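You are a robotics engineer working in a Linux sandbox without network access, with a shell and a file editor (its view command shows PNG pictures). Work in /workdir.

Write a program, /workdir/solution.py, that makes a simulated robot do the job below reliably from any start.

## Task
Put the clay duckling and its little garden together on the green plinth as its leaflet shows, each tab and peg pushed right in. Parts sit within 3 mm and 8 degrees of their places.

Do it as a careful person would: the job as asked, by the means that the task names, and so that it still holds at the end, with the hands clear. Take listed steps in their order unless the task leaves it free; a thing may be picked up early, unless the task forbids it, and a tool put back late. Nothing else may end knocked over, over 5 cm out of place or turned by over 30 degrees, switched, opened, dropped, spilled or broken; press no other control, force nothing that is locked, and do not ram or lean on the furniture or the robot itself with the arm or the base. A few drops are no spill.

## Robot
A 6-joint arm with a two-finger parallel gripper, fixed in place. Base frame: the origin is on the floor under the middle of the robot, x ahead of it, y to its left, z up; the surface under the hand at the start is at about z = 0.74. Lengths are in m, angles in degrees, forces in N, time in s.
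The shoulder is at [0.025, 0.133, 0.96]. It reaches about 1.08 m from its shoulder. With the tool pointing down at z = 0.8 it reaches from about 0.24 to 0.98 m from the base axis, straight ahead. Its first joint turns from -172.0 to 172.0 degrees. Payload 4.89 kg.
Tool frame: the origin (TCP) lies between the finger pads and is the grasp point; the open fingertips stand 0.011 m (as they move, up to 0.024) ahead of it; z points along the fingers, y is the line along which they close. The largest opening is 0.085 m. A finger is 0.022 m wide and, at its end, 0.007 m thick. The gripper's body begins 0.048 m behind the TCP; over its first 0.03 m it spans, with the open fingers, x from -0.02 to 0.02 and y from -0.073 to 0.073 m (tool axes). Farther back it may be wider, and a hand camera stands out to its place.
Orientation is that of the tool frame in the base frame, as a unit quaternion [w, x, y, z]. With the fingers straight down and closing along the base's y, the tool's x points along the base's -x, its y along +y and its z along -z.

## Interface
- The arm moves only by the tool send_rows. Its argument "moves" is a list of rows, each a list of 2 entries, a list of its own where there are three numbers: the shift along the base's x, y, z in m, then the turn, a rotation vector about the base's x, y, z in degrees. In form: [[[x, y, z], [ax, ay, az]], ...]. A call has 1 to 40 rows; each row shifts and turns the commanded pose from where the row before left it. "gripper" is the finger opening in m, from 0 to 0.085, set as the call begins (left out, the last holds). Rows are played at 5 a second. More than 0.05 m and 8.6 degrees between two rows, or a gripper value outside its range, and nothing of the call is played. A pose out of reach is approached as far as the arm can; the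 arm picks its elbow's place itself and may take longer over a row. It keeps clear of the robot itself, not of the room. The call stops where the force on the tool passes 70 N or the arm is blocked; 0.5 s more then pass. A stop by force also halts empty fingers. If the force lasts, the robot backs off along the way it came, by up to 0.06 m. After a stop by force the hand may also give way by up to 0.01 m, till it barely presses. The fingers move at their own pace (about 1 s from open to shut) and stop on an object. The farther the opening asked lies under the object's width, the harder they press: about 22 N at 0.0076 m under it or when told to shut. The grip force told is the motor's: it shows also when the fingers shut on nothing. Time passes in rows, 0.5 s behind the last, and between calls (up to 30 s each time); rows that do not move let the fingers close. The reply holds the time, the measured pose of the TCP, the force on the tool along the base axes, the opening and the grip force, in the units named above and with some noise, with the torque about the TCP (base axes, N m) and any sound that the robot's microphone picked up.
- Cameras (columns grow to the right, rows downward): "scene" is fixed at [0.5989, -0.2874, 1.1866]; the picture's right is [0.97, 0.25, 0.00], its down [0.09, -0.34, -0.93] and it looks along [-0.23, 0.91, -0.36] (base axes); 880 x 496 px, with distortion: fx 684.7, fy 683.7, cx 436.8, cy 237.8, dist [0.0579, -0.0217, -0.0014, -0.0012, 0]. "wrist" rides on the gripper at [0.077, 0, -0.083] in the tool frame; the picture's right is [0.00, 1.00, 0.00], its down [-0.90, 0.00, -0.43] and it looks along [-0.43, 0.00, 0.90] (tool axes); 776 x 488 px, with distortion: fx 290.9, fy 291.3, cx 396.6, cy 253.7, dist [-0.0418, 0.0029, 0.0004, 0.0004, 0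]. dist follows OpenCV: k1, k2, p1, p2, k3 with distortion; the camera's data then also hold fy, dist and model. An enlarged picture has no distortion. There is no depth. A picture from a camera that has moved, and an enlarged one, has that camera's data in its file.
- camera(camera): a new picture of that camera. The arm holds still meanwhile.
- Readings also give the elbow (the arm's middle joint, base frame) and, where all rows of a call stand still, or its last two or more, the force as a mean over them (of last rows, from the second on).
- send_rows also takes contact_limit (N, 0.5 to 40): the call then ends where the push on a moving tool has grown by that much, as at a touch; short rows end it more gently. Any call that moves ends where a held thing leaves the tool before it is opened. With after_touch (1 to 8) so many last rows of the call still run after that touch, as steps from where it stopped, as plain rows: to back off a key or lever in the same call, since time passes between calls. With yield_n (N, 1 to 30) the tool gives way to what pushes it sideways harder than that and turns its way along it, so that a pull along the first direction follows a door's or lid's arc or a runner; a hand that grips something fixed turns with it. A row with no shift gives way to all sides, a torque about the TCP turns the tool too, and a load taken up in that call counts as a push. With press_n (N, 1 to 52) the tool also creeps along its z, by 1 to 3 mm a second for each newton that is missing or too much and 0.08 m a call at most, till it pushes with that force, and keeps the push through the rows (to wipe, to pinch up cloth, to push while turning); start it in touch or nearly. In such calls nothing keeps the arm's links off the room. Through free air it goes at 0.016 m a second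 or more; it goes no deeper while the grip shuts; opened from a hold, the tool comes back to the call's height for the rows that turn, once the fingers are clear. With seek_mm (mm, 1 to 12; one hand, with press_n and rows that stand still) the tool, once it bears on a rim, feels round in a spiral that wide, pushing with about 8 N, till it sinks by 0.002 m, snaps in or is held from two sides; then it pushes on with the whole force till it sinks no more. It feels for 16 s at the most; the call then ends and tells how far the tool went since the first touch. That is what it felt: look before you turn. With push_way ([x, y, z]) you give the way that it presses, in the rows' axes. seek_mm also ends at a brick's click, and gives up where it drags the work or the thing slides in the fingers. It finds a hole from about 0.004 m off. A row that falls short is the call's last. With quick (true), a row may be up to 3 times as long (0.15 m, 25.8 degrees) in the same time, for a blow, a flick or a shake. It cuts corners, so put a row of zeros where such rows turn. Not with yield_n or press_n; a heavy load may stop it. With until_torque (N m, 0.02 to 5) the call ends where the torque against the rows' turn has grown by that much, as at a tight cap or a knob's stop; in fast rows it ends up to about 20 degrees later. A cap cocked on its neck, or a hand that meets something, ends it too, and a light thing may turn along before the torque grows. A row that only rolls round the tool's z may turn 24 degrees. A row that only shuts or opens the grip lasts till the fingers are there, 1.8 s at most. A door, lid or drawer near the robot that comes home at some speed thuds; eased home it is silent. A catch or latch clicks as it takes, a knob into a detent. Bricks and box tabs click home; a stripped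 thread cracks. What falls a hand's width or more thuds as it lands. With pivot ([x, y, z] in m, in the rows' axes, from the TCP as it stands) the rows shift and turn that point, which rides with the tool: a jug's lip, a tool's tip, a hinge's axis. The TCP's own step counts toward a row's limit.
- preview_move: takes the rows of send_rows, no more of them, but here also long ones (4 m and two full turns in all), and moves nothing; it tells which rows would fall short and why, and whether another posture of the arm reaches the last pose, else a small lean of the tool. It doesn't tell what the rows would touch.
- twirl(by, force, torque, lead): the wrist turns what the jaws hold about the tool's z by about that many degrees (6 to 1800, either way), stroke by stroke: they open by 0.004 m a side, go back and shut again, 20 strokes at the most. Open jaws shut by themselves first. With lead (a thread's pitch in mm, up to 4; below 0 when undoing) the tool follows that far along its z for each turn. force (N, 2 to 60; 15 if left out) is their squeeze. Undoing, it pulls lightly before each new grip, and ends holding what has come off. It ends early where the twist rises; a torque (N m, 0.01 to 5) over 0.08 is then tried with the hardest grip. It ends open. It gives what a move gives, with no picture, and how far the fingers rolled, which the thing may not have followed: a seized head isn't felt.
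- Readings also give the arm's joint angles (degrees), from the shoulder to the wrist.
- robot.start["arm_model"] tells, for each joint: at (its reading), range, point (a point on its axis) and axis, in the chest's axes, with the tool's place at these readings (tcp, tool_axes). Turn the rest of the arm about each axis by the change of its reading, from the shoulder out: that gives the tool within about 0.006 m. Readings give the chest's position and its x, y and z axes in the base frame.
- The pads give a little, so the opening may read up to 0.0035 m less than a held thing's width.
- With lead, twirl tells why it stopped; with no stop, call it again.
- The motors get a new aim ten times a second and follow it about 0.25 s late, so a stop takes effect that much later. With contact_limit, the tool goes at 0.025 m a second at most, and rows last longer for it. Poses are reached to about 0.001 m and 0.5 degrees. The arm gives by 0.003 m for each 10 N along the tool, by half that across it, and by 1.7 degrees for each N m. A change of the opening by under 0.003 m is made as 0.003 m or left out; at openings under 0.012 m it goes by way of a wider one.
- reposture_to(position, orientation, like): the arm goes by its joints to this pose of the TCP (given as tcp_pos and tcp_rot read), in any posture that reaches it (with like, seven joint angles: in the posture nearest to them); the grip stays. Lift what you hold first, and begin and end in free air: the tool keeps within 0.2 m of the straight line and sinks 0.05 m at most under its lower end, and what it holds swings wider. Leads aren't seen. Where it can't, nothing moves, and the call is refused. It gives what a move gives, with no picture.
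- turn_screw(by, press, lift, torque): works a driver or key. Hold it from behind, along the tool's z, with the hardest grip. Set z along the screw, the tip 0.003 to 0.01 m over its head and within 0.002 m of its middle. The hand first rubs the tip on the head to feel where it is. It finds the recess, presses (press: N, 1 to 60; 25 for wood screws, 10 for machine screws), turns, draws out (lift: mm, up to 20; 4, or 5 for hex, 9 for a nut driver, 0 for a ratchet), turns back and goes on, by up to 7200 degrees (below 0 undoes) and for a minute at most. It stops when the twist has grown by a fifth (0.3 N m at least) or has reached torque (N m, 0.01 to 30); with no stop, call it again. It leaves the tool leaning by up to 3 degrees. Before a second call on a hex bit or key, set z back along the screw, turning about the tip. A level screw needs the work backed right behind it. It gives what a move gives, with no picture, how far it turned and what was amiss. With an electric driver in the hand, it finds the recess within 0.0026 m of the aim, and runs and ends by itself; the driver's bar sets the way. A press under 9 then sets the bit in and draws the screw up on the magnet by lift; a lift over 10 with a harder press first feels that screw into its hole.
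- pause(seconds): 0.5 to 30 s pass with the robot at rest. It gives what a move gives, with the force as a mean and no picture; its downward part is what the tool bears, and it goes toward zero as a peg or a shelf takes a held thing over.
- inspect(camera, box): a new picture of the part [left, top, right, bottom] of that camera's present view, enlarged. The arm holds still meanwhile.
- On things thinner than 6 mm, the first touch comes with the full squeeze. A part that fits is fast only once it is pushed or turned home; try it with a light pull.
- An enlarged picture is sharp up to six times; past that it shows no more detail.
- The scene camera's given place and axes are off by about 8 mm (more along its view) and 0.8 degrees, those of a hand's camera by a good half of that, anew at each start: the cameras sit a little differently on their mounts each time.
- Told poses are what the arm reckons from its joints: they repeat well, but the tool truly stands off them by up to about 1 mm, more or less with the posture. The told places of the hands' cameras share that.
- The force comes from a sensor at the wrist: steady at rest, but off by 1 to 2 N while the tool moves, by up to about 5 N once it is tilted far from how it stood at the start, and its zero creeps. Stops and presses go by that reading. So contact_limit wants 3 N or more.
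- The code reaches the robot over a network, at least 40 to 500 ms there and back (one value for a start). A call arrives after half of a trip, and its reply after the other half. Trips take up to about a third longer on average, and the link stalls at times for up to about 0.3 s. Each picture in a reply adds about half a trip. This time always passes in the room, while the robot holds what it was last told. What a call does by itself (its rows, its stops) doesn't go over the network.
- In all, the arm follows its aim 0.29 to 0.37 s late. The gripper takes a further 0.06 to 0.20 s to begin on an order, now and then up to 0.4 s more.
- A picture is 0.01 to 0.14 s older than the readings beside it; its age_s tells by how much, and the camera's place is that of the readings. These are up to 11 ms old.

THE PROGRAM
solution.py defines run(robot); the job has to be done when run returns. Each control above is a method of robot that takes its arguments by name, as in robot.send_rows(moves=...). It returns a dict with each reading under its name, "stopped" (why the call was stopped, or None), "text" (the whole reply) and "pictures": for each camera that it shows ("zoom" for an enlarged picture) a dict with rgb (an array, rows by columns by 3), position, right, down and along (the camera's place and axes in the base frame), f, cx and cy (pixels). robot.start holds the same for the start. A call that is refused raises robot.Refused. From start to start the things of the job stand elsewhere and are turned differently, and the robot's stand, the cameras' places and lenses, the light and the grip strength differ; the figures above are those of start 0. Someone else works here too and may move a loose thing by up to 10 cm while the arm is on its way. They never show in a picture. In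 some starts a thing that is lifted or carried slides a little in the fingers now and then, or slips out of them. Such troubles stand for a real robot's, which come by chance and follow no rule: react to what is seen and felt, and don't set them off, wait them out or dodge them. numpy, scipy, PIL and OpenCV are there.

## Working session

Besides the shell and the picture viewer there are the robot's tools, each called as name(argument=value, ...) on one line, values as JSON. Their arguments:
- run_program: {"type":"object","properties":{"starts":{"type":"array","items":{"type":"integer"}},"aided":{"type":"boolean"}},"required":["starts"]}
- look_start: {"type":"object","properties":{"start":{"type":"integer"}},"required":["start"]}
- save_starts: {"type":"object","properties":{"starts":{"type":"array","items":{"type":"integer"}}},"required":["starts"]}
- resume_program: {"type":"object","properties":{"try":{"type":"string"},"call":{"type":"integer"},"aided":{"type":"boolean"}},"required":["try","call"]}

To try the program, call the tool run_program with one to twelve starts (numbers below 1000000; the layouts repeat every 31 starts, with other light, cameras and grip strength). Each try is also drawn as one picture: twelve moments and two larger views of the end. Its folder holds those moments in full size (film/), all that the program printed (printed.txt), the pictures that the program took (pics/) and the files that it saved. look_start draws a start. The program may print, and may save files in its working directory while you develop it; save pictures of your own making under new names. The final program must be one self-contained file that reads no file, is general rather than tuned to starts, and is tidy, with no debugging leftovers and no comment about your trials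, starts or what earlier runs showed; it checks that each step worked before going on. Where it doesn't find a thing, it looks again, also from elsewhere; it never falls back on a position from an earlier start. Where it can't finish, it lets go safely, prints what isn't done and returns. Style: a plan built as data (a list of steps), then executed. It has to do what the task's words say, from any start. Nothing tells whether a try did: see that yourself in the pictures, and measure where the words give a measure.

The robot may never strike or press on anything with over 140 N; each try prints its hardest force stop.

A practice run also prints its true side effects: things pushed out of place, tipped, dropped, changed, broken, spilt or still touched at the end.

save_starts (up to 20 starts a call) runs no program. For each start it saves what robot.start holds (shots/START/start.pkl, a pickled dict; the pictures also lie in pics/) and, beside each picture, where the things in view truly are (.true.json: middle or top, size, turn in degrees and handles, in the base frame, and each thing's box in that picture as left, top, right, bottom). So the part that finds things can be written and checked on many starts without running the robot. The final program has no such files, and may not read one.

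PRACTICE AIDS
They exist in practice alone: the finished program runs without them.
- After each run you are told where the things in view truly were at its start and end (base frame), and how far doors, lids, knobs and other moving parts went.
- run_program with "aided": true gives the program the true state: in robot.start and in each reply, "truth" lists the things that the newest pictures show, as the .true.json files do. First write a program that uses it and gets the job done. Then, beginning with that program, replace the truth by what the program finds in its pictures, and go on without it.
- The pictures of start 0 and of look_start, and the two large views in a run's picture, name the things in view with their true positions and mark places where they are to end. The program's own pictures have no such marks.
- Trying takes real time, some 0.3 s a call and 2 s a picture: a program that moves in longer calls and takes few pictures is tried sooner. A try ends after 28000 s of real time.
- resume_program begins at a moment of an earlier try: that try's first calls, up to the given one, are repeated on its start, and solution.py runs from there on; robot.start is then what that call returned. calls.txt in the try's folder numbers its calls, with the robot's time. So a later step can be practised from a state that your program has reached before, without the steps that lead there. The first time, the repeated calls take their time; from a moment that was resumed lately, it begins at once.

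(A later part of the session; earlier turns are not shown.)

View /workdir/runs/030_start26/film.png

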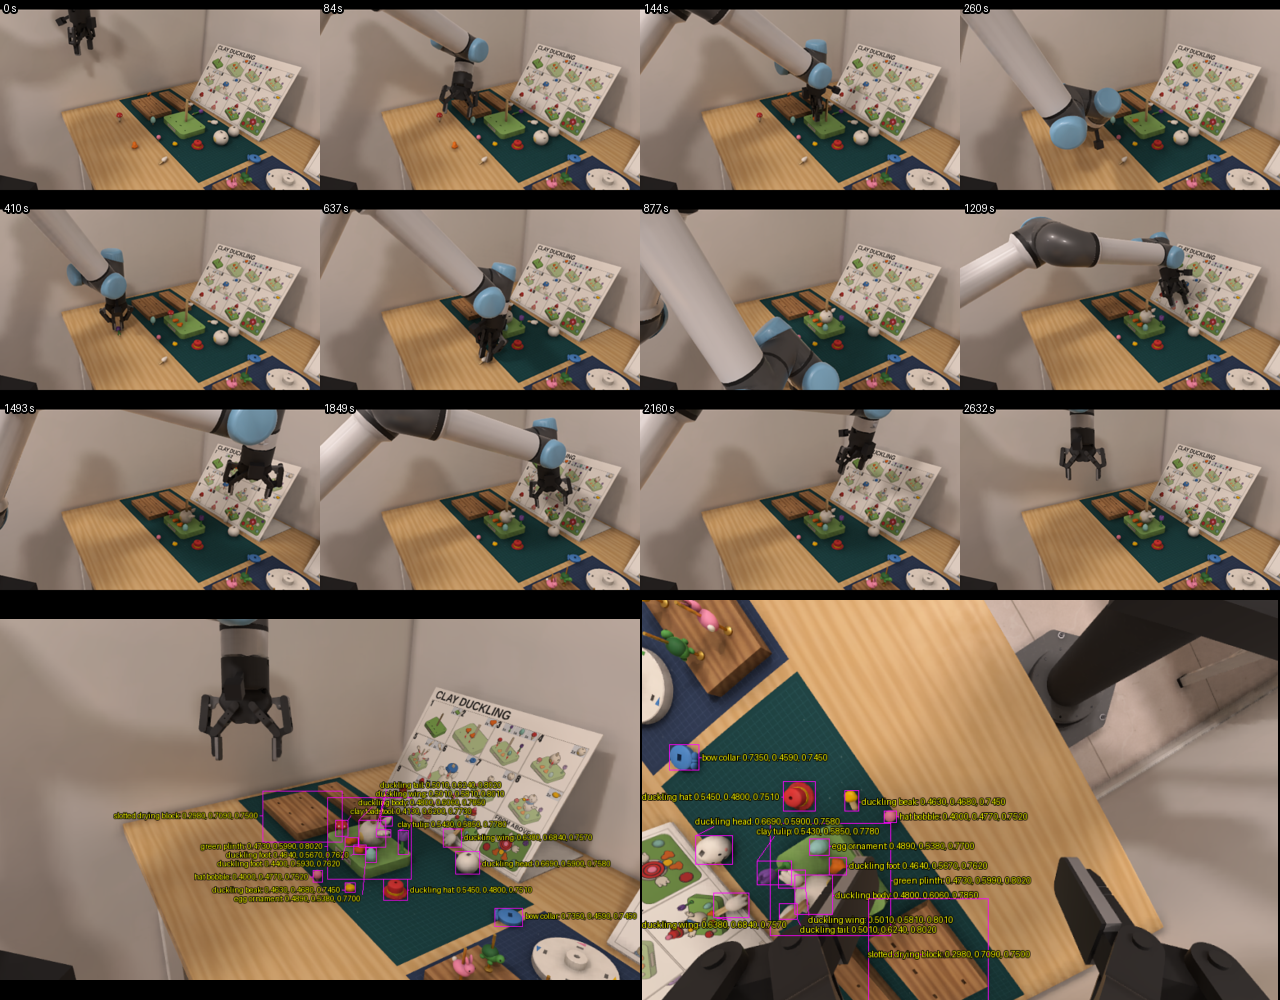

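```bash
cd /workdir && ls && wc -l src/*.py && cat src/a_head.py src/c_kit.py
```

```text
__pycache__
dev
old
pics
runs
shots
solution.py
src
start0
   103 src/a_head.py
    34 src/b0_paint.py
   137 src/b_shape.py
   203 src/c_kit.py
   165 src/d_vision.py
   197 src/e_search.py
   103 src/f_kin.py
    85 src/g_room.py
   134 src/h_arm.py
   331 src/i_shop.py
   140 src/j_grasp.py
   490 src/k_build.py
  2122 total
"""Builds the clay duckling and its garden on the green plinth, in the order of the leaflet.

Every part is known by its shape.  Shapes are fitted to the edges in the pictures, on the table
and again in the hand; grips and arm paths are chosen against a model of all that stands around;
each part is then felt into its hole, pushed home and checked by sight.

Poses are 4 x 4 matrices in the base frame (m).  The kit's measures are written in mm.
"""
import copy
import itertools
from collections import namedtuple
from contextlib import suppress
from functools import cache, cached_property

import cv2
import numpy as np
from scipy.spatial import ConvexHull
from scipy.spatial.distance import cdist
from scipy.spatial.transform import Rotation

MM = 1e-3
X, Y, Z = np.eye(3)


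# ---------------------------------------------------------------- geometry

def unit(v):
    v = np.asarray(v, float)
    return v / np.maximum(np.linalg.norm(v, axis=-1, keepdims=True), 1e-12)


def pose(rotation=None, at=(0, 0, 0)):
    T = np.eye(4)
    if rotation is not None:
        T[:3, :3] = rotation
    T[:3, 3] = at
    return T


def shift(v):
    return pose(None, v)


def turn(axis, degrees, about=(0, 0, 0)):
    R = Rotation.from_rotvec(unit(axis) * np.radians(degrees)).as_matrix()
    return pose(R, np.asarray(about) - R @ about)


def inv(T):
    return np.linalg.inv(T)


def frames(y, z, at):
    """A stack of poses with these z axes and origins, and y axes as near to the given ones as can be."""
    x = unit(np.cross(y, z))
    T = np.tile(np.eye(4), (*x.shape[:-1], 1, 1))
    T[..., :3, 0], T[..., :3, 1], T[..., :3, 2], T[..., :3, 3] = x, np.cross(unit(z), x), unit(z), at
    return T


def apply(T, points):
    """The points as moved by a pose, or by each of a stack of poses."""
    return points @ T[..., :3, :3].swapaxes(-1, -2) + (T[:3, 3] if T.ndim == 2 else T[:, None, :3, 3])


def rotvec(R):
    return Rotation.from_matrix(R[:3, :3]).as_rotvec()


def nudge(x):
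    """The pose for six small numbers: a shift and a rotation vector."""
    return pose(Rotation.from_rotvec(x[3:]).as_matrix(), x[:3])


def angle(a, b):
    return np.degrees(np.arccos(np.clip(unit(a) @ unit(b), -1, 1)))


def turn_between(A, B):
    return np.degrees(np.linalg.norm(rotvec(A[:3, :3].T @ B[:3, :3])))


def heading(degrees):
    a = np.radians(degrees)
    return np.stack([np.cos(a), np.sin(a), 0 * a], -1)


def bearing(v):
    return np.degrees(np.arctan2(v[1], v[0]))


def align(a, b):
    """The least rotation that takes direction a to direction b."""
    axis = np.cross(unit(a), unit(b))
    if np.linalg.norm(axis) < 1e-9:
        axis = np.cross(a, X if abs(unit(a)[0]) < 0.9 else Y)
    return turn(axis, angle(a, b))


def ball_points(n):
    k = np.arange(n) + 0.5
    z, a = 1 - 2 * k / n, np.pi * (1 + 5 ** 0.5) * k
    return np.c_[np.sqrt(1 - z * z) * np.cos(a), np.sqrt(1 - z * z) * np.sin(a), z]


# ---------------------------------------------------------------- the kit

def tab(length):
    return 'wood', prism((5.4, 1.7, 0), (9.1, 4.1, 3), (9.1, 4.1, length))


def peg(length):
    return 'wood', lathe([(1.3, 0), (2.55, 3), (2.55, length)], 12)


def rounded(width, depth, radius, z):
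    quarter = np.radians(np.linspace(0, 90, 7))
    return np.vstack([np.c_[sx * (width / 2 - radius) + radius * np.cos(quarter + k * np.pi / 2),
                            sy * (depth / 2 - radius) + radius * np.sin(quarter + k * np.pi / 2), np.full(7, z)]
                      for k, (sx, sy) in enumerate(((1, 1), (-1, 1), (-1, -1), (1, -1)))])


def facing(azimuth, elevation, origin):
    """A frame whose z looks that way and whose x is level."""
    return shift(origin) @ turn(Z, azimuth + 90) @ turn(X, 90 - elevation)


def post_hole(top):
    return [('dark', slot(*SOCKET) + [0, 0, top], Z), ('dark', slot(*SOCKET), -Z)]


class Part:
    """A part of the kit.  Its z points out of its hole, its x along the width of its tab.

    It is best gripped by the pieces of its main paint, unless other points are given.  It fits its place in so many
    turns about z; if it is blind, only its underside shows how it is turned, and if it is a ball, only its stem does.
    Rests are the ways up in which it lies.
    """

    def __init__(self, name, paint, pieces, marks=(), grip=None, turns=1, rests=(), blind=False, ball=False):
        self.name, self.paint, self.shape = name, paint, Shape(pieces, marks)
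        self.grip = MM * (np.vstack([points for own, points in pieces if own == paint]) if grip is None else grip)
        self.stems = [MM * points for own, points in pieces if own == 'wood']
        self.rests = unit(np.reshape(rests, (-1, 3)))
        self.turns = np.array([turn(Z, 360 * k / turns) for k in range(turns)])
        self.round, self.blind, self.ball = turns > 2, blind, ball

    @cached_property
    def beads(self):
        return self.shape.beads(self.shape.speckle(300)[0])

    @cached_property
    def spots(self):
        """Points on its surface and on its marks, with their normals, paints and areas."""
        spots = self.shape.speckle(300)
        for paint, line, normals in self.shape.marks:
            points = (line[::len(line) // 4] + line.mean(0)) / 2
            more = points, np.tile(unit(normals.mean(0)), (4, 1)), [PAINT_NAMES.index(paint)] * 4, [50 * MM ** 2] * 4
            spots = [np.concatenate(pair) for pair in zip(spots, more)]
        return spots

    def at_rest(self, T):
        return any(angle(S[:3, :3] @ up, T[2, :3]) < 12 for up in self.rests for S in self.turns)

    def turn_between(self, A, B):
        """The angle between two of its poses, as far as it shows."""
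        if self.round or self.blind:
            return angle(A[:3, 2], B[:3, 2])
        return min(turn_between(A, B @ S) for S in self.turns)


class Thing:
    """A part somewhere in the room, with how well it matched the pictures and whether it was seen from near."""

    def __init__(self, part, T):
        self.part, self.pose, self.near = part, T, False
        self.score = self.evidence = 0

    @property
    def middle(self):
        return apply(self.pose, self.part.shape.middle)

    def hides(self, eye, points):
        rays = points - eye
        share = np.clip(rays @ (self.middle - eye) / (rays * rays).sum(1), 0, 1)
        hidden = np.linalg.norm(eye + share[:, None] * rays - self.middle, axis=1) < self.part.shape.radius
        if hidden.any():
            back = inv(self.pose)
            hidden[hidden] = self.part.shape.hides(apply(back, eye), apply(back, points[hidden]))
        return hidden


FOOT_HOLES = [shift([side * 17, -26, 22]) @ turn(Z, side * 16) for side in (-1, 1)]
PEG_HOLES = {'toadstool': (-56, -30, 22), 'egg': (56, -30, 22), 'tulip': (58, 42, 22)}
BODY_HOLES = [facing(azimuth, elevation, (0, 0, 21.5)) for azimuth, elevation in ((90, 35), (0, 30), (180, 30))]
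BEAK_HOLE = facing(-90, 18.5, (0, -20.6, 17.4))
POST_TOP, SOCKET = 123, (10.6, 6.6)

PLINTH = Part('plinth', 'green', [
    ('green', np.vstack([rounded(154, 116, 16, z) for z in (0, 22)])),
    ('wood', prism((10, 6, 22), (10, 6, POST_TOP - 4), (6, 2.5, POST_TOP)) + [0, 10, 0])],
    [('dark', circle(*at, 2.9), Z) for at in PEG_HOLES.values()]
    + [('dark', apply(hole, slot(9.7, 4.7)), Z) for hole in FOOT_HOLES] + [('green', rounded(154, 116, 16, 22), Z)])
FOOT = Part('foot', 'orange', [
    tab(15),
    ('orange', np.vstack([blob([0, 4, 16.9], [6.8, 6.9, 6.4], 100), blob([0, -3.5, 17.3], [8, 6.9, 6.8], 100)])),
    ('orange', blob([0, -6.9, 16.7], [11.4, 7.7, 6], 100)), ('orange', blob([0, -10.6, 17.2], [5.8, 4.6, 4.6], 80)),
    *[('orange', blob([x, -7.7, 16.6], [5.3, 5.5, 5.2], 80)) for x in (-6.4, 6.4)]],
    rests=[(0, 0.7, 0.71), (-0.24, 0.72, 0.65), (-0.14, 0.26, -0.96)])
TULIP = Part('tulip', 'purple', [
    peg(13), ('leaf', lathe([(6.1, 11.8), (6.5, 13.7), (3.2, 17.6)])), ('leaf', lathe([(2.9, 13), (2.9, 41)], 12)),
    ('purple', lathe([(3.1, 38.7), (8.1, 42.4), (9.3, 47.7), (9.2, 54.2), (6.7, 59.2)]))],
    turns=24, rests=[(0, 1, 0.07)])
EGG = Part('egg', 'mint', [
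    peg(13), ('mint', lathe([(5.4, 11.9), (9.6, 16), (11, 23.6), (9.2, 32.1), (5, 38.2), (2.1, 40)]))],
    turns=24, rests=[(0, 0.97, -0.24), Z])
TOADSTOOL = Part('toadstool', 'red', [
    peg(13), ('cream', lathe([(6.2, 11.8), (7.1, 15), (5.9, 32)])),
    ('red', lathe([(12.3, 31.2), (13.6, 34.5), (10.6, 41.2), (7, 43.8), (2, 45)]))],
    turns=24, rests=[(0, 0.92, 0.39), Z])
BODY = Part('body', 'white', [
    ('white', lathe([(16.5, 0), (20.5, 3.7), (23.1, 7.4), (25.5, 12.4), (26.7, 18.4), (26.7, 23.9), (26, 29.4),
                     (24.1, 35), (21.4, 39.6), (18.3, 42.8), (15.7, 44.9), (13.6, 46)], 40))],
    post_hole(46) + [('dark', *on_ball(slot(9.6, 4.5), hole, (0, 0, 23), 26.8)) for hole in BODY_HOLES]
    + [('belly', *on_ball(circle(0, 0, 0, 9.7), facing(-90, -6, (0, 0, 23)), (0, 0, 23), 26.9))],
    rests=[Z])
TAIL = Part('tail', 'white', [
    tab(18),
    ('white', lathe([(2.6, 14.9), (5.8, 17.3), (7.2, 20.4), (7.5, 24.5), (6.5, 28.5), (3.3, 36.5), (1.3, 38.9)]))],
    turns=2, rests=[(0, 0.97, 0.25)])
WING = Part('wing', 'white', [
    tab(18), ('white', blob([0, 0, 28.1], [11.5, 6.5, 13.6])), ('white', blob([0, 0, 40.1], [3.6, 3.7, 6], 60)),
    *[('white', blob([x, 0, 37], [3.1, 3.6, 6], 60)) for x in (-7.9, 7.9)]],
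    grip=np.array([[11.3, 0, 28.6], [-11.3, 0, 28.6], [0, 6.4, 28.1], [0, -6.4, 28.1]]),
    turns=2, rests=[(0.3, 0.95, 0.12), (-0.25, 0.96, 0.11), (0.1, 0.97, -0.21), (-0.2, 0.97, -0.12)])
COLLAR = Part('collar', 'blue', [
    ('blue', lathe([(18.3, 0), (19, 1), (19, 6.3), (16.6, 8.6)], 32)),
    ('blue', blob([0, -21.1, 3.5], [3.5, 3, 3.6], 60)),
    *[('blue', blob([x, -20, 3.5], [7.7, 3.9, 5], 60)) for x in (-6.3, 6.3)]],
    post_hole(8.6), rests=[Z])
HEAD = Part('head', 'white', [
    ('white', lathe([(13.2, 0), (16.5, 2.9), (18.8, 5.8), (20.8, 9.7), (21.6, 14.4), (21.7, 18.7), (21.2, 23.1),
                     (19.4, 27.4), (16.8, 31), (14.1, 33.5), (10.5, 36)], 40) * [1, 0.955, 1])],
    post_hole(36) + [('dark', *on_ball(slot(9.6, 4.8), BEAK_HOLE, (0, 0, 18), 21))]
    + [('dark', *on_ball(circle(0, 0, 0, 2.2, 8), facing(a, 23.7, (0, 0, 18)), (0, 0, 18), 21.1))
       for a in (-119.5, -60.5)],
    rests=[Z])
BEAK = Part('beak', 'yellow', [
    tab(15), ('yellow', lathe([(4.3, 14), (8, 15.5), (9.5, 18.7), (9, 23.8), (7.6, 27.5), (5.2, 29.5), (1.8, 30.9)])
              * [1, 0.63, 1])],
    turns=2, rests=[(0.06, 0.97, 0.22)])
HAT = Part('hat', 'red', [
    ('red', lathe([(21, 0), (22, 1.9), (21.2, 3.9)], 32)), ('yellow', lathe([(15, 3), (15, 8.3)], 32)),
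    ('red', lathe([(14.5, 3), (14, 19.1), (13.3, 20.4), (9, 23)], 32))],
    [('dark', circle(0, 0, 23, 2.8), Z)], grip=lathe([(14.3, 13)], 48), turns=2, rests=[Z], blind=True)
BOBBLE = Part('bobble', 'pink', [peg(9), ('pink', blob([0, 0, 15.5], [8.6, 8.6, 8.5], 240))],
              turns=24, rests=[(0, 0.89, 0.46), Z], ball=True)
LOOSE_PARTS = [FOOT, TULIP, EGG, TOADSTOOL, BODY, TAIL, WING, COLLAR, HEAD, BEAK, HAT, BOBBLE]


def board(name, paint, width, depth, height):
    top = slot(width, depth, 1) + [0, 0, height]
    return Part(name, paint, [(paint, prism((width, depth, 0), (width, depth, height)))], [(paint, top, Z)], turns=2)


TABLE = 0.74
MAT = Part('mat', 'mat', [('mat', prism((640, 300, -0.2), (640, 300, 0)))])
BLOCKS = [board('slotted block', 'block', 180, 116, 20), board('drilled block', 'block', 204, 56, 20)]
LEAFLET = Part('leaflet', 'white', [('white', prism((420, 1, 0), (420, 1, 300)))])
LEAN = turn(X, -30) @ shift([0, 0, 5 * MM])
# low and high corners in the mat's frame (m): two walls, then the other kit with its leaflet
FURNITURE = np.array([[[-1, -2, -1], [-0.34, 2, 2]], [[-2, 0.36, -1], [2, 1, 2]],
                      [[0.36, -0.145, -1], [1, 0.15, 0.025]], [[0.39, -0.135, -1], [1, 0.15, 0.09]],
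                      [[0.57, -0.1, -1], [1, 0.4, 0.3]], [[0.43, 0.16, -1], [1, 0.4, 0.3]]])
WORK_AREA = np.array([[-0.334, -0.42, -1], [0.385, 0.29, 1]])

# A step puts a part on a seat in its host's frame; depth is the way from the first touch to the seat (m).
Step = namedtuple('Step', 'name part host seat depth')


def into(name, part, host, mouth, depth):
    """The step that sinks a part so deep into a hole (mm)."""
    seat = mouth @ shift(-depth * Z)
    return Step(name, part, host, pose(seat[:3, :3], seat[:3, 3] * MM), depth * MM)


def onto_post(part, height):
    return into(part.name, part, PLINTH, shift([0, 10, POST_TOP]), POST_TOP - height)


PLAN = [
    into('left foot', FOOT, PLINTH, FOOT_HOLES[0], 12),
    into('right foot', FOOT, PLINTH, FOOT_HOLES[1], 12),
    into('toadstool', TOADSTOOL, PLINTH, shift(PEG_HOLES['toadstool']), 12),
    into('tulip', TULIP, PLINTH, shift(PEG_HOLES['tulip']), 12),
    into('egg', EGG, PLINTH, shift(PEG_HOLES['egg']), 12),
    onto_post(BODY, 22),
    into('tail', TAIL, BODY, BODY_HOLES[0] @ shift(28 * Z), 14),
    into('right wing', WING, BODY, BODY_HOLES[1] @ shift(27.6 * Z), 14),
    into('left wing', WING, BODY, BODY_HOLES[2] @ shift(27.6 * Z), 14),
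    onto_post(COLLAR, 69.3),
    onto_post(HEAD, 78),
    into('beak', BEAK, HEAD, BEAK_HOLE, 11.5),
    onto_post(HAT, 114),
    into('bobble', BOBBLE, HAT, shift(23 * Z), 7),
]
```

```bash
cd /workdir && cat src/d_vision.py src/e_search.py
```

```text
# ---------------------------------------------------------------- fitting shapes to pictures

class View:
    """A picture without distortion, with the camera's pose and the things that may block the sight."""

    def __init__(self, picture, mount=np.eye(4), gain=1.0, slack=0.3 * MM):
        axes = np.array([picture['right'], picture['down'], picture['along']]).T
        self.told = pose(Rotation.from_matrix(axes).as_matrix(), picture['position'])
        self.mount, self.pose, self.slack = mount, self.told @ mount, slack
        self.f, self.centre = picture['f'], np.array([picture['cx'], picture['cy']])
        self.rgb = cv2.GaussianBlur(picture['rgb'].astype(np.float32), (0, 0), 0.8) * np.float32(gain)
        self.size = np.array(self.rgb.shape[1::-1])
        self.hand, self.screens, self.ground = None, [], None

    @cached_property
    def hue(self):
        return hue_of(self.rgb)

    @property
    def eye(self):
        return self.pose[:3, 3]

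    def project(self, points):
        p = apply(inv(self.pose), points)
        return p[..., :2] / np.maximum(p[..., 2:], 1e-3) * self.f + self.centre

    def rays(self, pixels):
        flat = (np.asarray(pixels, float) - self.centre) / self.f
        return unit(np.concatenate([flat, np.ones_like(flat[..., :1])], -1)) @ self.pose[:3, :3].T

    def on_level(self, pixels, z):
        rays = self.rays(pixels)
        return self.eye + rays * (z - self.eye[2]) / np.minimum(rays[..., 2:], -1e-3)

    def shows(self, pixels, border=2):
        return ((pixels >= border) & (pixels <= self.size - 1 - border)).all(-1)

    def colours(self, pixels):
        p = pixels.astype(np.float32)
        return cv2.remap(self.rgb, p[..., 0], p[..., 1], cv2.INTER_LINEAR, borderMode=cv2.BORDER_REPLICATE)

    def screened(self, points, but=None):
        hidden = np.zeros(len(points), bool)
        for thing in self.screens:
            if thing is not but:
                hidden |= thing.hides(self.eye, points)
        return hidden


Contour = namedtuple('Contour', 'edge share points pixels normals paint kind spacing')


def contour(thing, view, count):
    """Evenly spread points on the edges of the thing that the view should show."""
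    shape, T = thing.part.shape, thing.pose
    eye = apply(inv(T), view.eye)
    sight = eye - shape.vertices[shape.ends[:, 0]]
    left, right = (sight * shape.left).sum(1), (sight * shape.right).sum(1)
    outline = (left > 0) != (right > 0)
    facing = np.minimum(left, right) > 0.25 * np.linalg.norm(sight, axis=1)
    edge = np.flatnonzero(outline | (facing & (shape.kind != OUTLINE)))
    kind = np.where(outline, OUTLINE, shape.kind)[edge]
    a, b = shape.vertices[shape.ends[edge].T]
    step = view.project(apply(T, b)) - view.project(apply(T, a))
    length = np.minimum(np.linalg.norm(step, axis=1), 900) * np.choose(kind.astype(int), [1, 0.5, 2.5]) + 1e-9
    reach = np.cumsum(length)
    at = (np.arange(count) + 0.5) / count * reach[-1]
    k = np.searchsorted(reach, at)
    share = 1 - (reach[k] - at) / length[k]
    points = a[k] + share[:, None] * (b - a)[k]
    world = apply(T, points)
    pixels = view.project(world)
    normals = unit(step[k][:, ::-1] * [1, -1])
    outward = view.project(apply(T, points + 0.1 * MM * shape.out[edge[k]])) - pixels
    normals *= np.where((normals * outward).sum(1) < 0, -1, 1)[:, None]
    keep = view.shows(pixels, 4) & ((world - view.eye) @ view.pose[:3, 2] > 0.02)
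    keep[keep] = ~(shape.hides(eye, points[keep]) | view.screened(world[keep], thing))
    fields = edge[k], share, points, pixels, normals, shape.paint[edge[k]], kind[k]
    return Contour(*(field[keep] for field in fields), reach[-1] / count)


def seek_edges(view, line, reach):
    """How far along its normal each contour point finds its edge (px), how sure that is, and how much it was due."""
    if not len(line.pixels):
        return np.zeros((3, 0))
    reach = int(np.ceil(max(reach, 2)))
    steps = np.arange(-reach - 4, reach + 5)
    rgb = view.colours(line.pixels[:, None] + steps[None, :, None] * line.normals[:, None])
    hue, light = hue_of(rgb), np.log(rgb.sum(-1) + 30)
    like = likeness(hue, line.paint[:, None])
    inner, outer = like[:, :-6], like[:, 6:]
    rise = (light[:, 4:-2] - light[:, 2:-4])
    change = np.hypot(0.3 * rise, np.linalg.norm(hue[:, 4:-2] - hue[:, 2:-4], axis=-1))
    hole = (line.paint == PAINT_NAMES.index('dark'))[:, None]
    crease = (line.kind == CREASE)[:, None]
    fitting = np.where(hole, rise > 0, np.where(crease, 0.5 * inner * outer, inner * (1 - 0.6 * outer)))
    slope = np.linalg.norm(rgb[:, 4:-2] - rgb[:, 2:-4], axis=-1)
    peak = (slope[:, 1:-1] >= slope[:, :-2]) & (slope[:, 1:-1] >= slope[:, 2:])
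    sure = (fitting * change ** 2 / (change ** 2 + 0.035 ** 2))[:, 1:-1] * peak
    best = (sure * np.exp(-0.7 * (steps[4:-4] / reach) ** 2)).argmax(1)
    rows = np.arange(len(best))
    before, at, after = (slope[rows, best + k] for k in range(3))
    fine = np.clip(0.5 * (after - before) / np.maximum(2 * at - before - after, 1e-6), -0.5, 0.5)
    faint = (line.paint == PAINT_NAMES.index('wood')) * like[:, -3:].mean(1)
    return steps[4:-4][best] + fine, sure[rows, best], np.where(crease[:, 0], 0.3, 1 - 0.75 * faint)


def pixel_size(view, point):
    return np.linalg.norm(view.eye - point) / view.f


def edge_equations(thing, view, reach, count):
    """The thing's contour in the view: its points, the ways across it, the gaps to the edges (m), how sure they are."""
    line = contour(thing, view, count)
    world = apply(thing.pose, line.points)
    local = apply(inv(view.pose), world)
    pixel = local[:, 2] / view.f
    offset, sure, due = seek_edges(view, line, reach / np.median(pixel) if len(pixel) else 0)
    across = np.c_[line.normals, -(line.normals * local[:, :2]).sum(1) / local[:, 2]] @ view.pose[:3, :3].T
    return world, across, offset * pixel, sure, pixel, due * line.spacing * pixel


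FREE, RESTING, UPRIGHT, STILL = (20, 40, 40), (20, 2, 40), (40, 0.1, 20), (0.05, 0.02, 0.02)


def fit(things, leeways, views, reaches, mount=None):
    """Moves the things onto the edges in the views, which are sought within the reaches (mm) in turn.

    A leeway (mm, degrees of tilt, degrees about the vertical) says how far a pose may be off.  Each view may shift
    by its slack; given a leeway for the mount, their common error is corrected too.  A thing's score is the share
    of its edges found, and its evidence grows with their length.
    """
    views = [copy.copy(view) for view in views] if mount is None else views
    spreads = [[mm * MM] * 3 + list(np.radians([tilt, tilt, spin])) for mm, tilt, spin in [*leeways, mount or STILL]]
    trust = np.r_[np.ravel(spreads), np.repeat([view.slack for view in views], 3)] ** -2.0
    common, total = 6 * len(things), np.zeros(len(trust))
    for reach in np.array(reaches) * MM:
        found = []
        for (i, thing), (j, view) in itertools.product(enumerate(things), enumerate(views)):
            count = int(110 + 4000 * thing.part.shape.radius)
            world, across, gaps, sure, pixel, due = edge_equations(thing, view, reach, count)
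            rows, axes = np.zeros((len(gaps), len(trust))), view.pose[:3, :3]
            rows[:, 6 * i:6 * i + 6] = np.c_[across, np.cross(world - thing.middle, across)]
            rows[:, common:common + 6] = -np.c_[across @ axes, np.cross(world - view.eye, across) @ axes]
            rows[:, common + 6 + 3 * j:][:, :3] = -across
            found.append((rows, gaps, sure, pixel, due, np.full(len(gaps), i), np.full(len(gaps), 25 / count)))
        rows, gaps, sure, pixel, due, owner, share = map(np.concatenate, zip(*found))
        x = np.zeros(len(trust))
        for part in (0.8, 0.5, 0.35):
            spread = np.hypot(part * reach, 0.3 * pixel)
            weight = share * sure / (1 + ((gaps - rows @ x) / spread) ** 2) ** 2 / spread ** 2
            normal = (rows.T * weight) @ rows + np.diag(trust)
            x = np.linalg.solve(normal, (rows.T * weight) @ gaps - trust * total)
        total += x
        for thing, step in zip(things, x[:common].reshape(-1, 6)):
            thing.pose = shift(thing.middle) @ nudge(step) @ shift(-thing.middle) @ thing.pose
        for view, step in zip(views, x[common + 6:].reshape(-1, 3)):
            view.mount = view.mount @ nudge(x[common:common + 6])
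            view.pose = shift(step) @ view.pose @ nudge(x[common:common + 6])
    hits = due * np.minimum(sure / 0.3, 1) / (1 + ((gaps - rows @ x) / spread) ** 2)
    for i, thing in enumerate(things):
        found, sought = hits[owner == i].sum(), due[owner == i].sum()
        thing.score, thing.evidence = found / (sought + 6 * MM), found - 0.3 * sought


# ---------------------------------------------------------------- finding things

def best_rectangle(votes, size, cell):
    """Where a rectangle covers the most votes and has the fewest round it: their mean, its turn, its middle's cell."""
    reach = int(np.hypot(*size) / 2 / cell) + 4
    offsets = np.stack(np.meshgrid(*[np.arange(-reach, reach + 1) * cell] * 2, [0]), -1)[:, :, 0]
    found = []
    for yaw in range(0, 180, 2):
        outside = (abs(apply(turn(Z, -yaw), offsets))[..., :2] - size / 2).max(-1) / cell
        inside = np.clip(0.5 - outside, 0, 1)
        stencil = 3 * inside - 2 * np.clip(3.5 - outside, 0, 1)
        match = cv2.filter2D(votes.astype(np.float32), -1, stencil, borderType=cv2.BORDER_CONSTANT)
        found.append((match.max() / inside.sum(), yaw, match.argmax()))
    return max(found)


def level_grid(middle, span, cell):
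    steps = np.arange(-span, span, cell)
    return np.stack(np.meshgrid(middle[0] + steps, middle[1] + steps, [middle[2]]), -1)[:, :, 0]


def locate(part, views, middle, span, cell):
    """The pose in which a flat part's top best covers its paint, within a span round a point on the table."""
    grid, size = level_grid([*middle[:2], TABLE], span, cell), np.ptp(part.shape.corners[0], axis=0)
    votes, voters = 0, 0.2
    for view in views:
        pixels = view.project(grid + size[2] * Z)
        seen = view.shows(pixels) & ~view.screened(grid.reshape(-1, 3) + 0.025 * Z).reshape(grid.shape[:2])
        votes, voters = votes + seen * (painted(hue_of(view.colours(pixels)), part.paint) - 0.2), voters + seen
    score, yaw, k = best_rectangle(votes / voters, size[:2], cell)
    thing = Thing(part, shift(grid.reshape(-1, 3)[k]) @ turn(Z, yaw))
    thing.score = score / 0.8
    return thing


def socket_turn(thing, view):
    """By how many degrees the dark socket in a part's underside is turned from its x; None if it doesn't show."""
    light = view.colours(view.project(apply(thing.pose, level_grid([0, 0, 0], 11 * MM, 0.25 * MM)))).sum(-1)
    score, yaw, _ = best_rectangle(1 - light / np.median(light), np.array(SOCKET) * MM, 0.25 * MM)
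    return yaw if score > 0.12 else None


def blots(view, paint):
    """The middles and areas (px) of the spots of that paint on the open ground of a view."""
    mask = (painted(view.hue, paint) & view.ground).astype(np.uint8)
    pixel = (view.eye[2] - TABLE) / view.f
    mask = cv2.morphologyEx(mask, cv2.MORPH_OPEN, np.ones((max(2, round(3 * MM / pixel)),) * 2))
    _, _, stats, middles = cv2.connectedComponentsWithStats(mask)
    return [(at, area) for at, area in zip(middles[1:], stats[1:, 4]) if area * pixel ** 2 > 45 * MM ** 2]


class Patch:
    """The square of a view round a point, at a fixed scale, as maps of the paints."""
    SCALE, HALF = 0.4 * MM, 125

    def __init__(self, view, point):
        self.view = view
        self.zoom = pixel_size(view, point) / self.SCALE
        self.origin = view.project(point) - self.HALF / self.zoom
        grid = np.stack(np.meshgrid(*[np.arange(2 * self.HALF + 1.0)] * 2), -1) / self.zoom + self.origin
        rgb = view.colours(grid)
        column, row = np.clip(np.rint(grid), 0, view.size - 1).astype(int).transpose(2, 0, 1)
        self.seen = view.shows(grid) & view.ground[row, column]
        light = rgb.sum(-1) + 10
        around = cv2.morphologyEx(light, cv2.MORPH_CLOSE, np.ones((23, 23), np.uint8))
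        self.dark = np.clip((0.78 - light / around) / 0.2, 0, 1)
        self.hue = hue_of(rgb)

    def map(self, paint):
        if paint == 'dark':
            return self.dark
        return np.where(self.seen, likeness(self.hue, PAINT_NAMES.index(paint)), 0.5).astype(np.float32)

    def place(self, points):
        return (self.view.project(points) - self.origin) * self.zoom

    def blot(self, paint):
        """The middle of the nearest area of that paint; if that is cut off, it is taken to go on beyond the cut."""
        mask = cv2.morphologyEx(np.uint8(painted(self.hue, paint) & self.seen), cv2.MORPH_OPEN, np.ones((7, 7)))
        count, labels, stats, middles = cv2.connectedComponentsWithStats(mask)
        good = [k for k in range(1, count) if stats[k, 4] * self.SCALE ** 2 > 30 * MM ** 2]
        if not good:
            return None
        rows, columns = np.nonzero(np.isin(labels, good))
        nearest = np.hypot(rows - self.HALF, columns - self.HALF).argmin()
        k = labels[rows[nearest], columns[nearest]]
        border = (cv2.dilate(np.uint8(labels == k), np.ones((7, 7))) > 0) & (labels != k)
        cut = np.argwhere(border & ~self.seen)[:, ::-1] - middles[k]
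        return middles[k] + cut.sum(0) / max(len(cut), 1) * min(len(cut) / border.sum() / 0.39, 1) ** 4


def meet(eyes, rays, near):
    """The point nearest to all the rays, drawn slightly toward a first guess."""
    across = [np.eye(3) - np.outer(ray, ray) for ray in rays]
    return np.linalg.solve(sum(across) + 0.002 * np.eye(3), sum(a @ e for a, e in zip(across, eyes)) + 0.002 * near)


@cache
def orientations(part, resting):
    """Rotations that cover the ways in which the part rests on a table, or else all ways in which it may lie."""
    if resting:
        poses = [turn(Z, a) @ align(up, Z) for up in part.rests for a in range(0, 360, 6)]
    elif part.round or part.blind:
        poses = [align(Z, axis) for axis in ball_points(400)]
    else:
        poses = [turn(Z, a) @ align(up, Z) for up in ball_points(170) for a in range(0, 360, 18)
                 if len(part.turns) == 1 or up[1] > -0.1]
    return np.array(poses)[:, :3, :3]


def search(part, rotations, patches, near, tries):
    """Poses of the part round a point that explain the colours in the patches, the best first."""
    points, normals, paints, areas = part.spots
    found = [(patch, patch.blot(part.paint)) for patch in patches]
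    found = [(patch, blot) for patch, blot in found if blot is not None]
    if not found:
        return []
    centre = meet([p.view.eye for p, _ in found], [p.view.rays(b / p.zoom + p.origin) for p, b in found], near)
    main = paints == PAINT_NAMES.index(part.paint)
    core = points[main].mean(0)
    scores = np.zeros(len(rotations))
    for patch, blot in found:
        sight = unit(patch.view.eye - centre)
        weight = (np.maximum((sight @ rotations) @ normals.T, 0) * areas).astype(np.float32)
        flatten = (patch.place(centre + MM * np.eye(3)) - patch.place(centre)).T / MM
        pixels = (flatten @ rotations).astype(np.float32) @ (points - core).T.astype(np.float32)
        mass = weight * main
        pixels += (blot - np.einsum('nk,nik->ni', mass, pixels) / mass.sum(1)[:, None])[:, :, None]
        column, row = np.clip(pixels + 0.5, 0, 2 * Patch.HALF).astype(np.int16).swapaxes(0, 1)
        own = patch.map(part.paint)
        for k in np.unique(paints):
            paint = PAINT_NAMES[k]
            value = 2 * patch.map(paint) - 1
            if paint != 'dark' and paint != part.paint:
                value = np.where(own > 0.5, 0, value * (0.4 if paint == 'wood' else 1))
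            value = cv2.GaussianBlur(value.astype(np.float32), (0, 0), 2.5)
            mine = paints == k
            scores += (weight[:, mine] * (value[row[:, mine], column[:, mine]] + 0.6 * (paint == 'dark'))).sum(1)
    poses = []
    for k in np.argsort(-scores)[:300]:
        T = pose(rotations[k], centre - rotations[k] @ core)
        if all(part.turn_between(T, other) > 22 for other in poses):
            poses.append(T)
            if len(poses) == tries:
                break
    return poses


def lowest(thing):
    return apply(thing.pose, thing.part.shape.points)[:, 2].min()


def stem_evidence(thing, view):
    """How much more of the outline of a part's stem is found in the view than would be by chance (m)."""
    line, pixel = contour(thing, view, 120), pixel_size(view, thing.middle)
    offset, sure, _ = seek_edges(view, line, 1.2 * MM / pixel)
    hits = np.minimum(sure / 0.3, 1) / (1 + (offset * pixel / MM) ** 2)
    return (hits - 0.3)[line.paint == PAINT_NAMES.index('wood')].sum() * line.spacing * pixel


def swivel(thing, views, loyalty):
    """Turns a ball about its centre to where its stem shows best, if that beats its present pose by the loyalty (m).

    Down on the table it has to touch the top, and its rests are the likelier ways to lie.
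    """
    def merit(T):
        thing.pose = T
        if down and abs(lowest(thing) - TABLE) > 3.5 * MM:
            return -np.inf
        return sum(stem_evidence(thing, view) for view in views) + 6 * MM * (down and part.at_rest(T))

    part, core = thing.part, thing.part.grip.mean(0)
    centre = apply(thing.pose, core)
    down = centre[2] < TABLE + 0.02
    rotations = [*(orientations(part, True) if down else []), *orientations(part, False)]
    poses = [thing.pose] + [pose(R, centre - R @ core) for R in rotations]
    merits = [merit(T) for T in poses]
    merits[0] = max(merits[0], -MM if np.isfinite(merits[0]) else -1) + loyalty
    thing.pose = poses[np.argmax(merits)]


def identify(paint, views, near, tries, guesses=()):
    """The part of that paint, and its pose, that best matches the views round a point."""
    patches = [Patch(view, near) for view in views]
    trials = [(Thing(part, T), leeway) for part in LOOSE_PARTS if part.paint == paint for leeway in (RESTING, FREE)
              for T in search(part, orientations(part, leeway is RESTING), patches, near, tries)]
    trials += [(Thing(old.part, old.pose), RESTING if old.part.at_rest(old.pose) else FREE) for old in guesses]
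    for reaches, keep in (((4, 3, 2), 5), ((2, 1.5, 1, 0.8, 0.7), 1)):
        for thing, leeway in trials:
            fit([thing], [leeway], views, reaches)
            sunk = np.clip((TABLE - lowest(thing)) / (6 * MM) - 0.4, 0, 1)
            resting = leeway is RESTING and thing.part.at_rest(thing.pose)
            thing.evidence += abs(thing.evidence) * (0.2 * resting - sunk)
        trials = sorted(trials, key=lambda trial: -trial[0].evidence)[:keep]
    return trials[0][0] if trials else None
```

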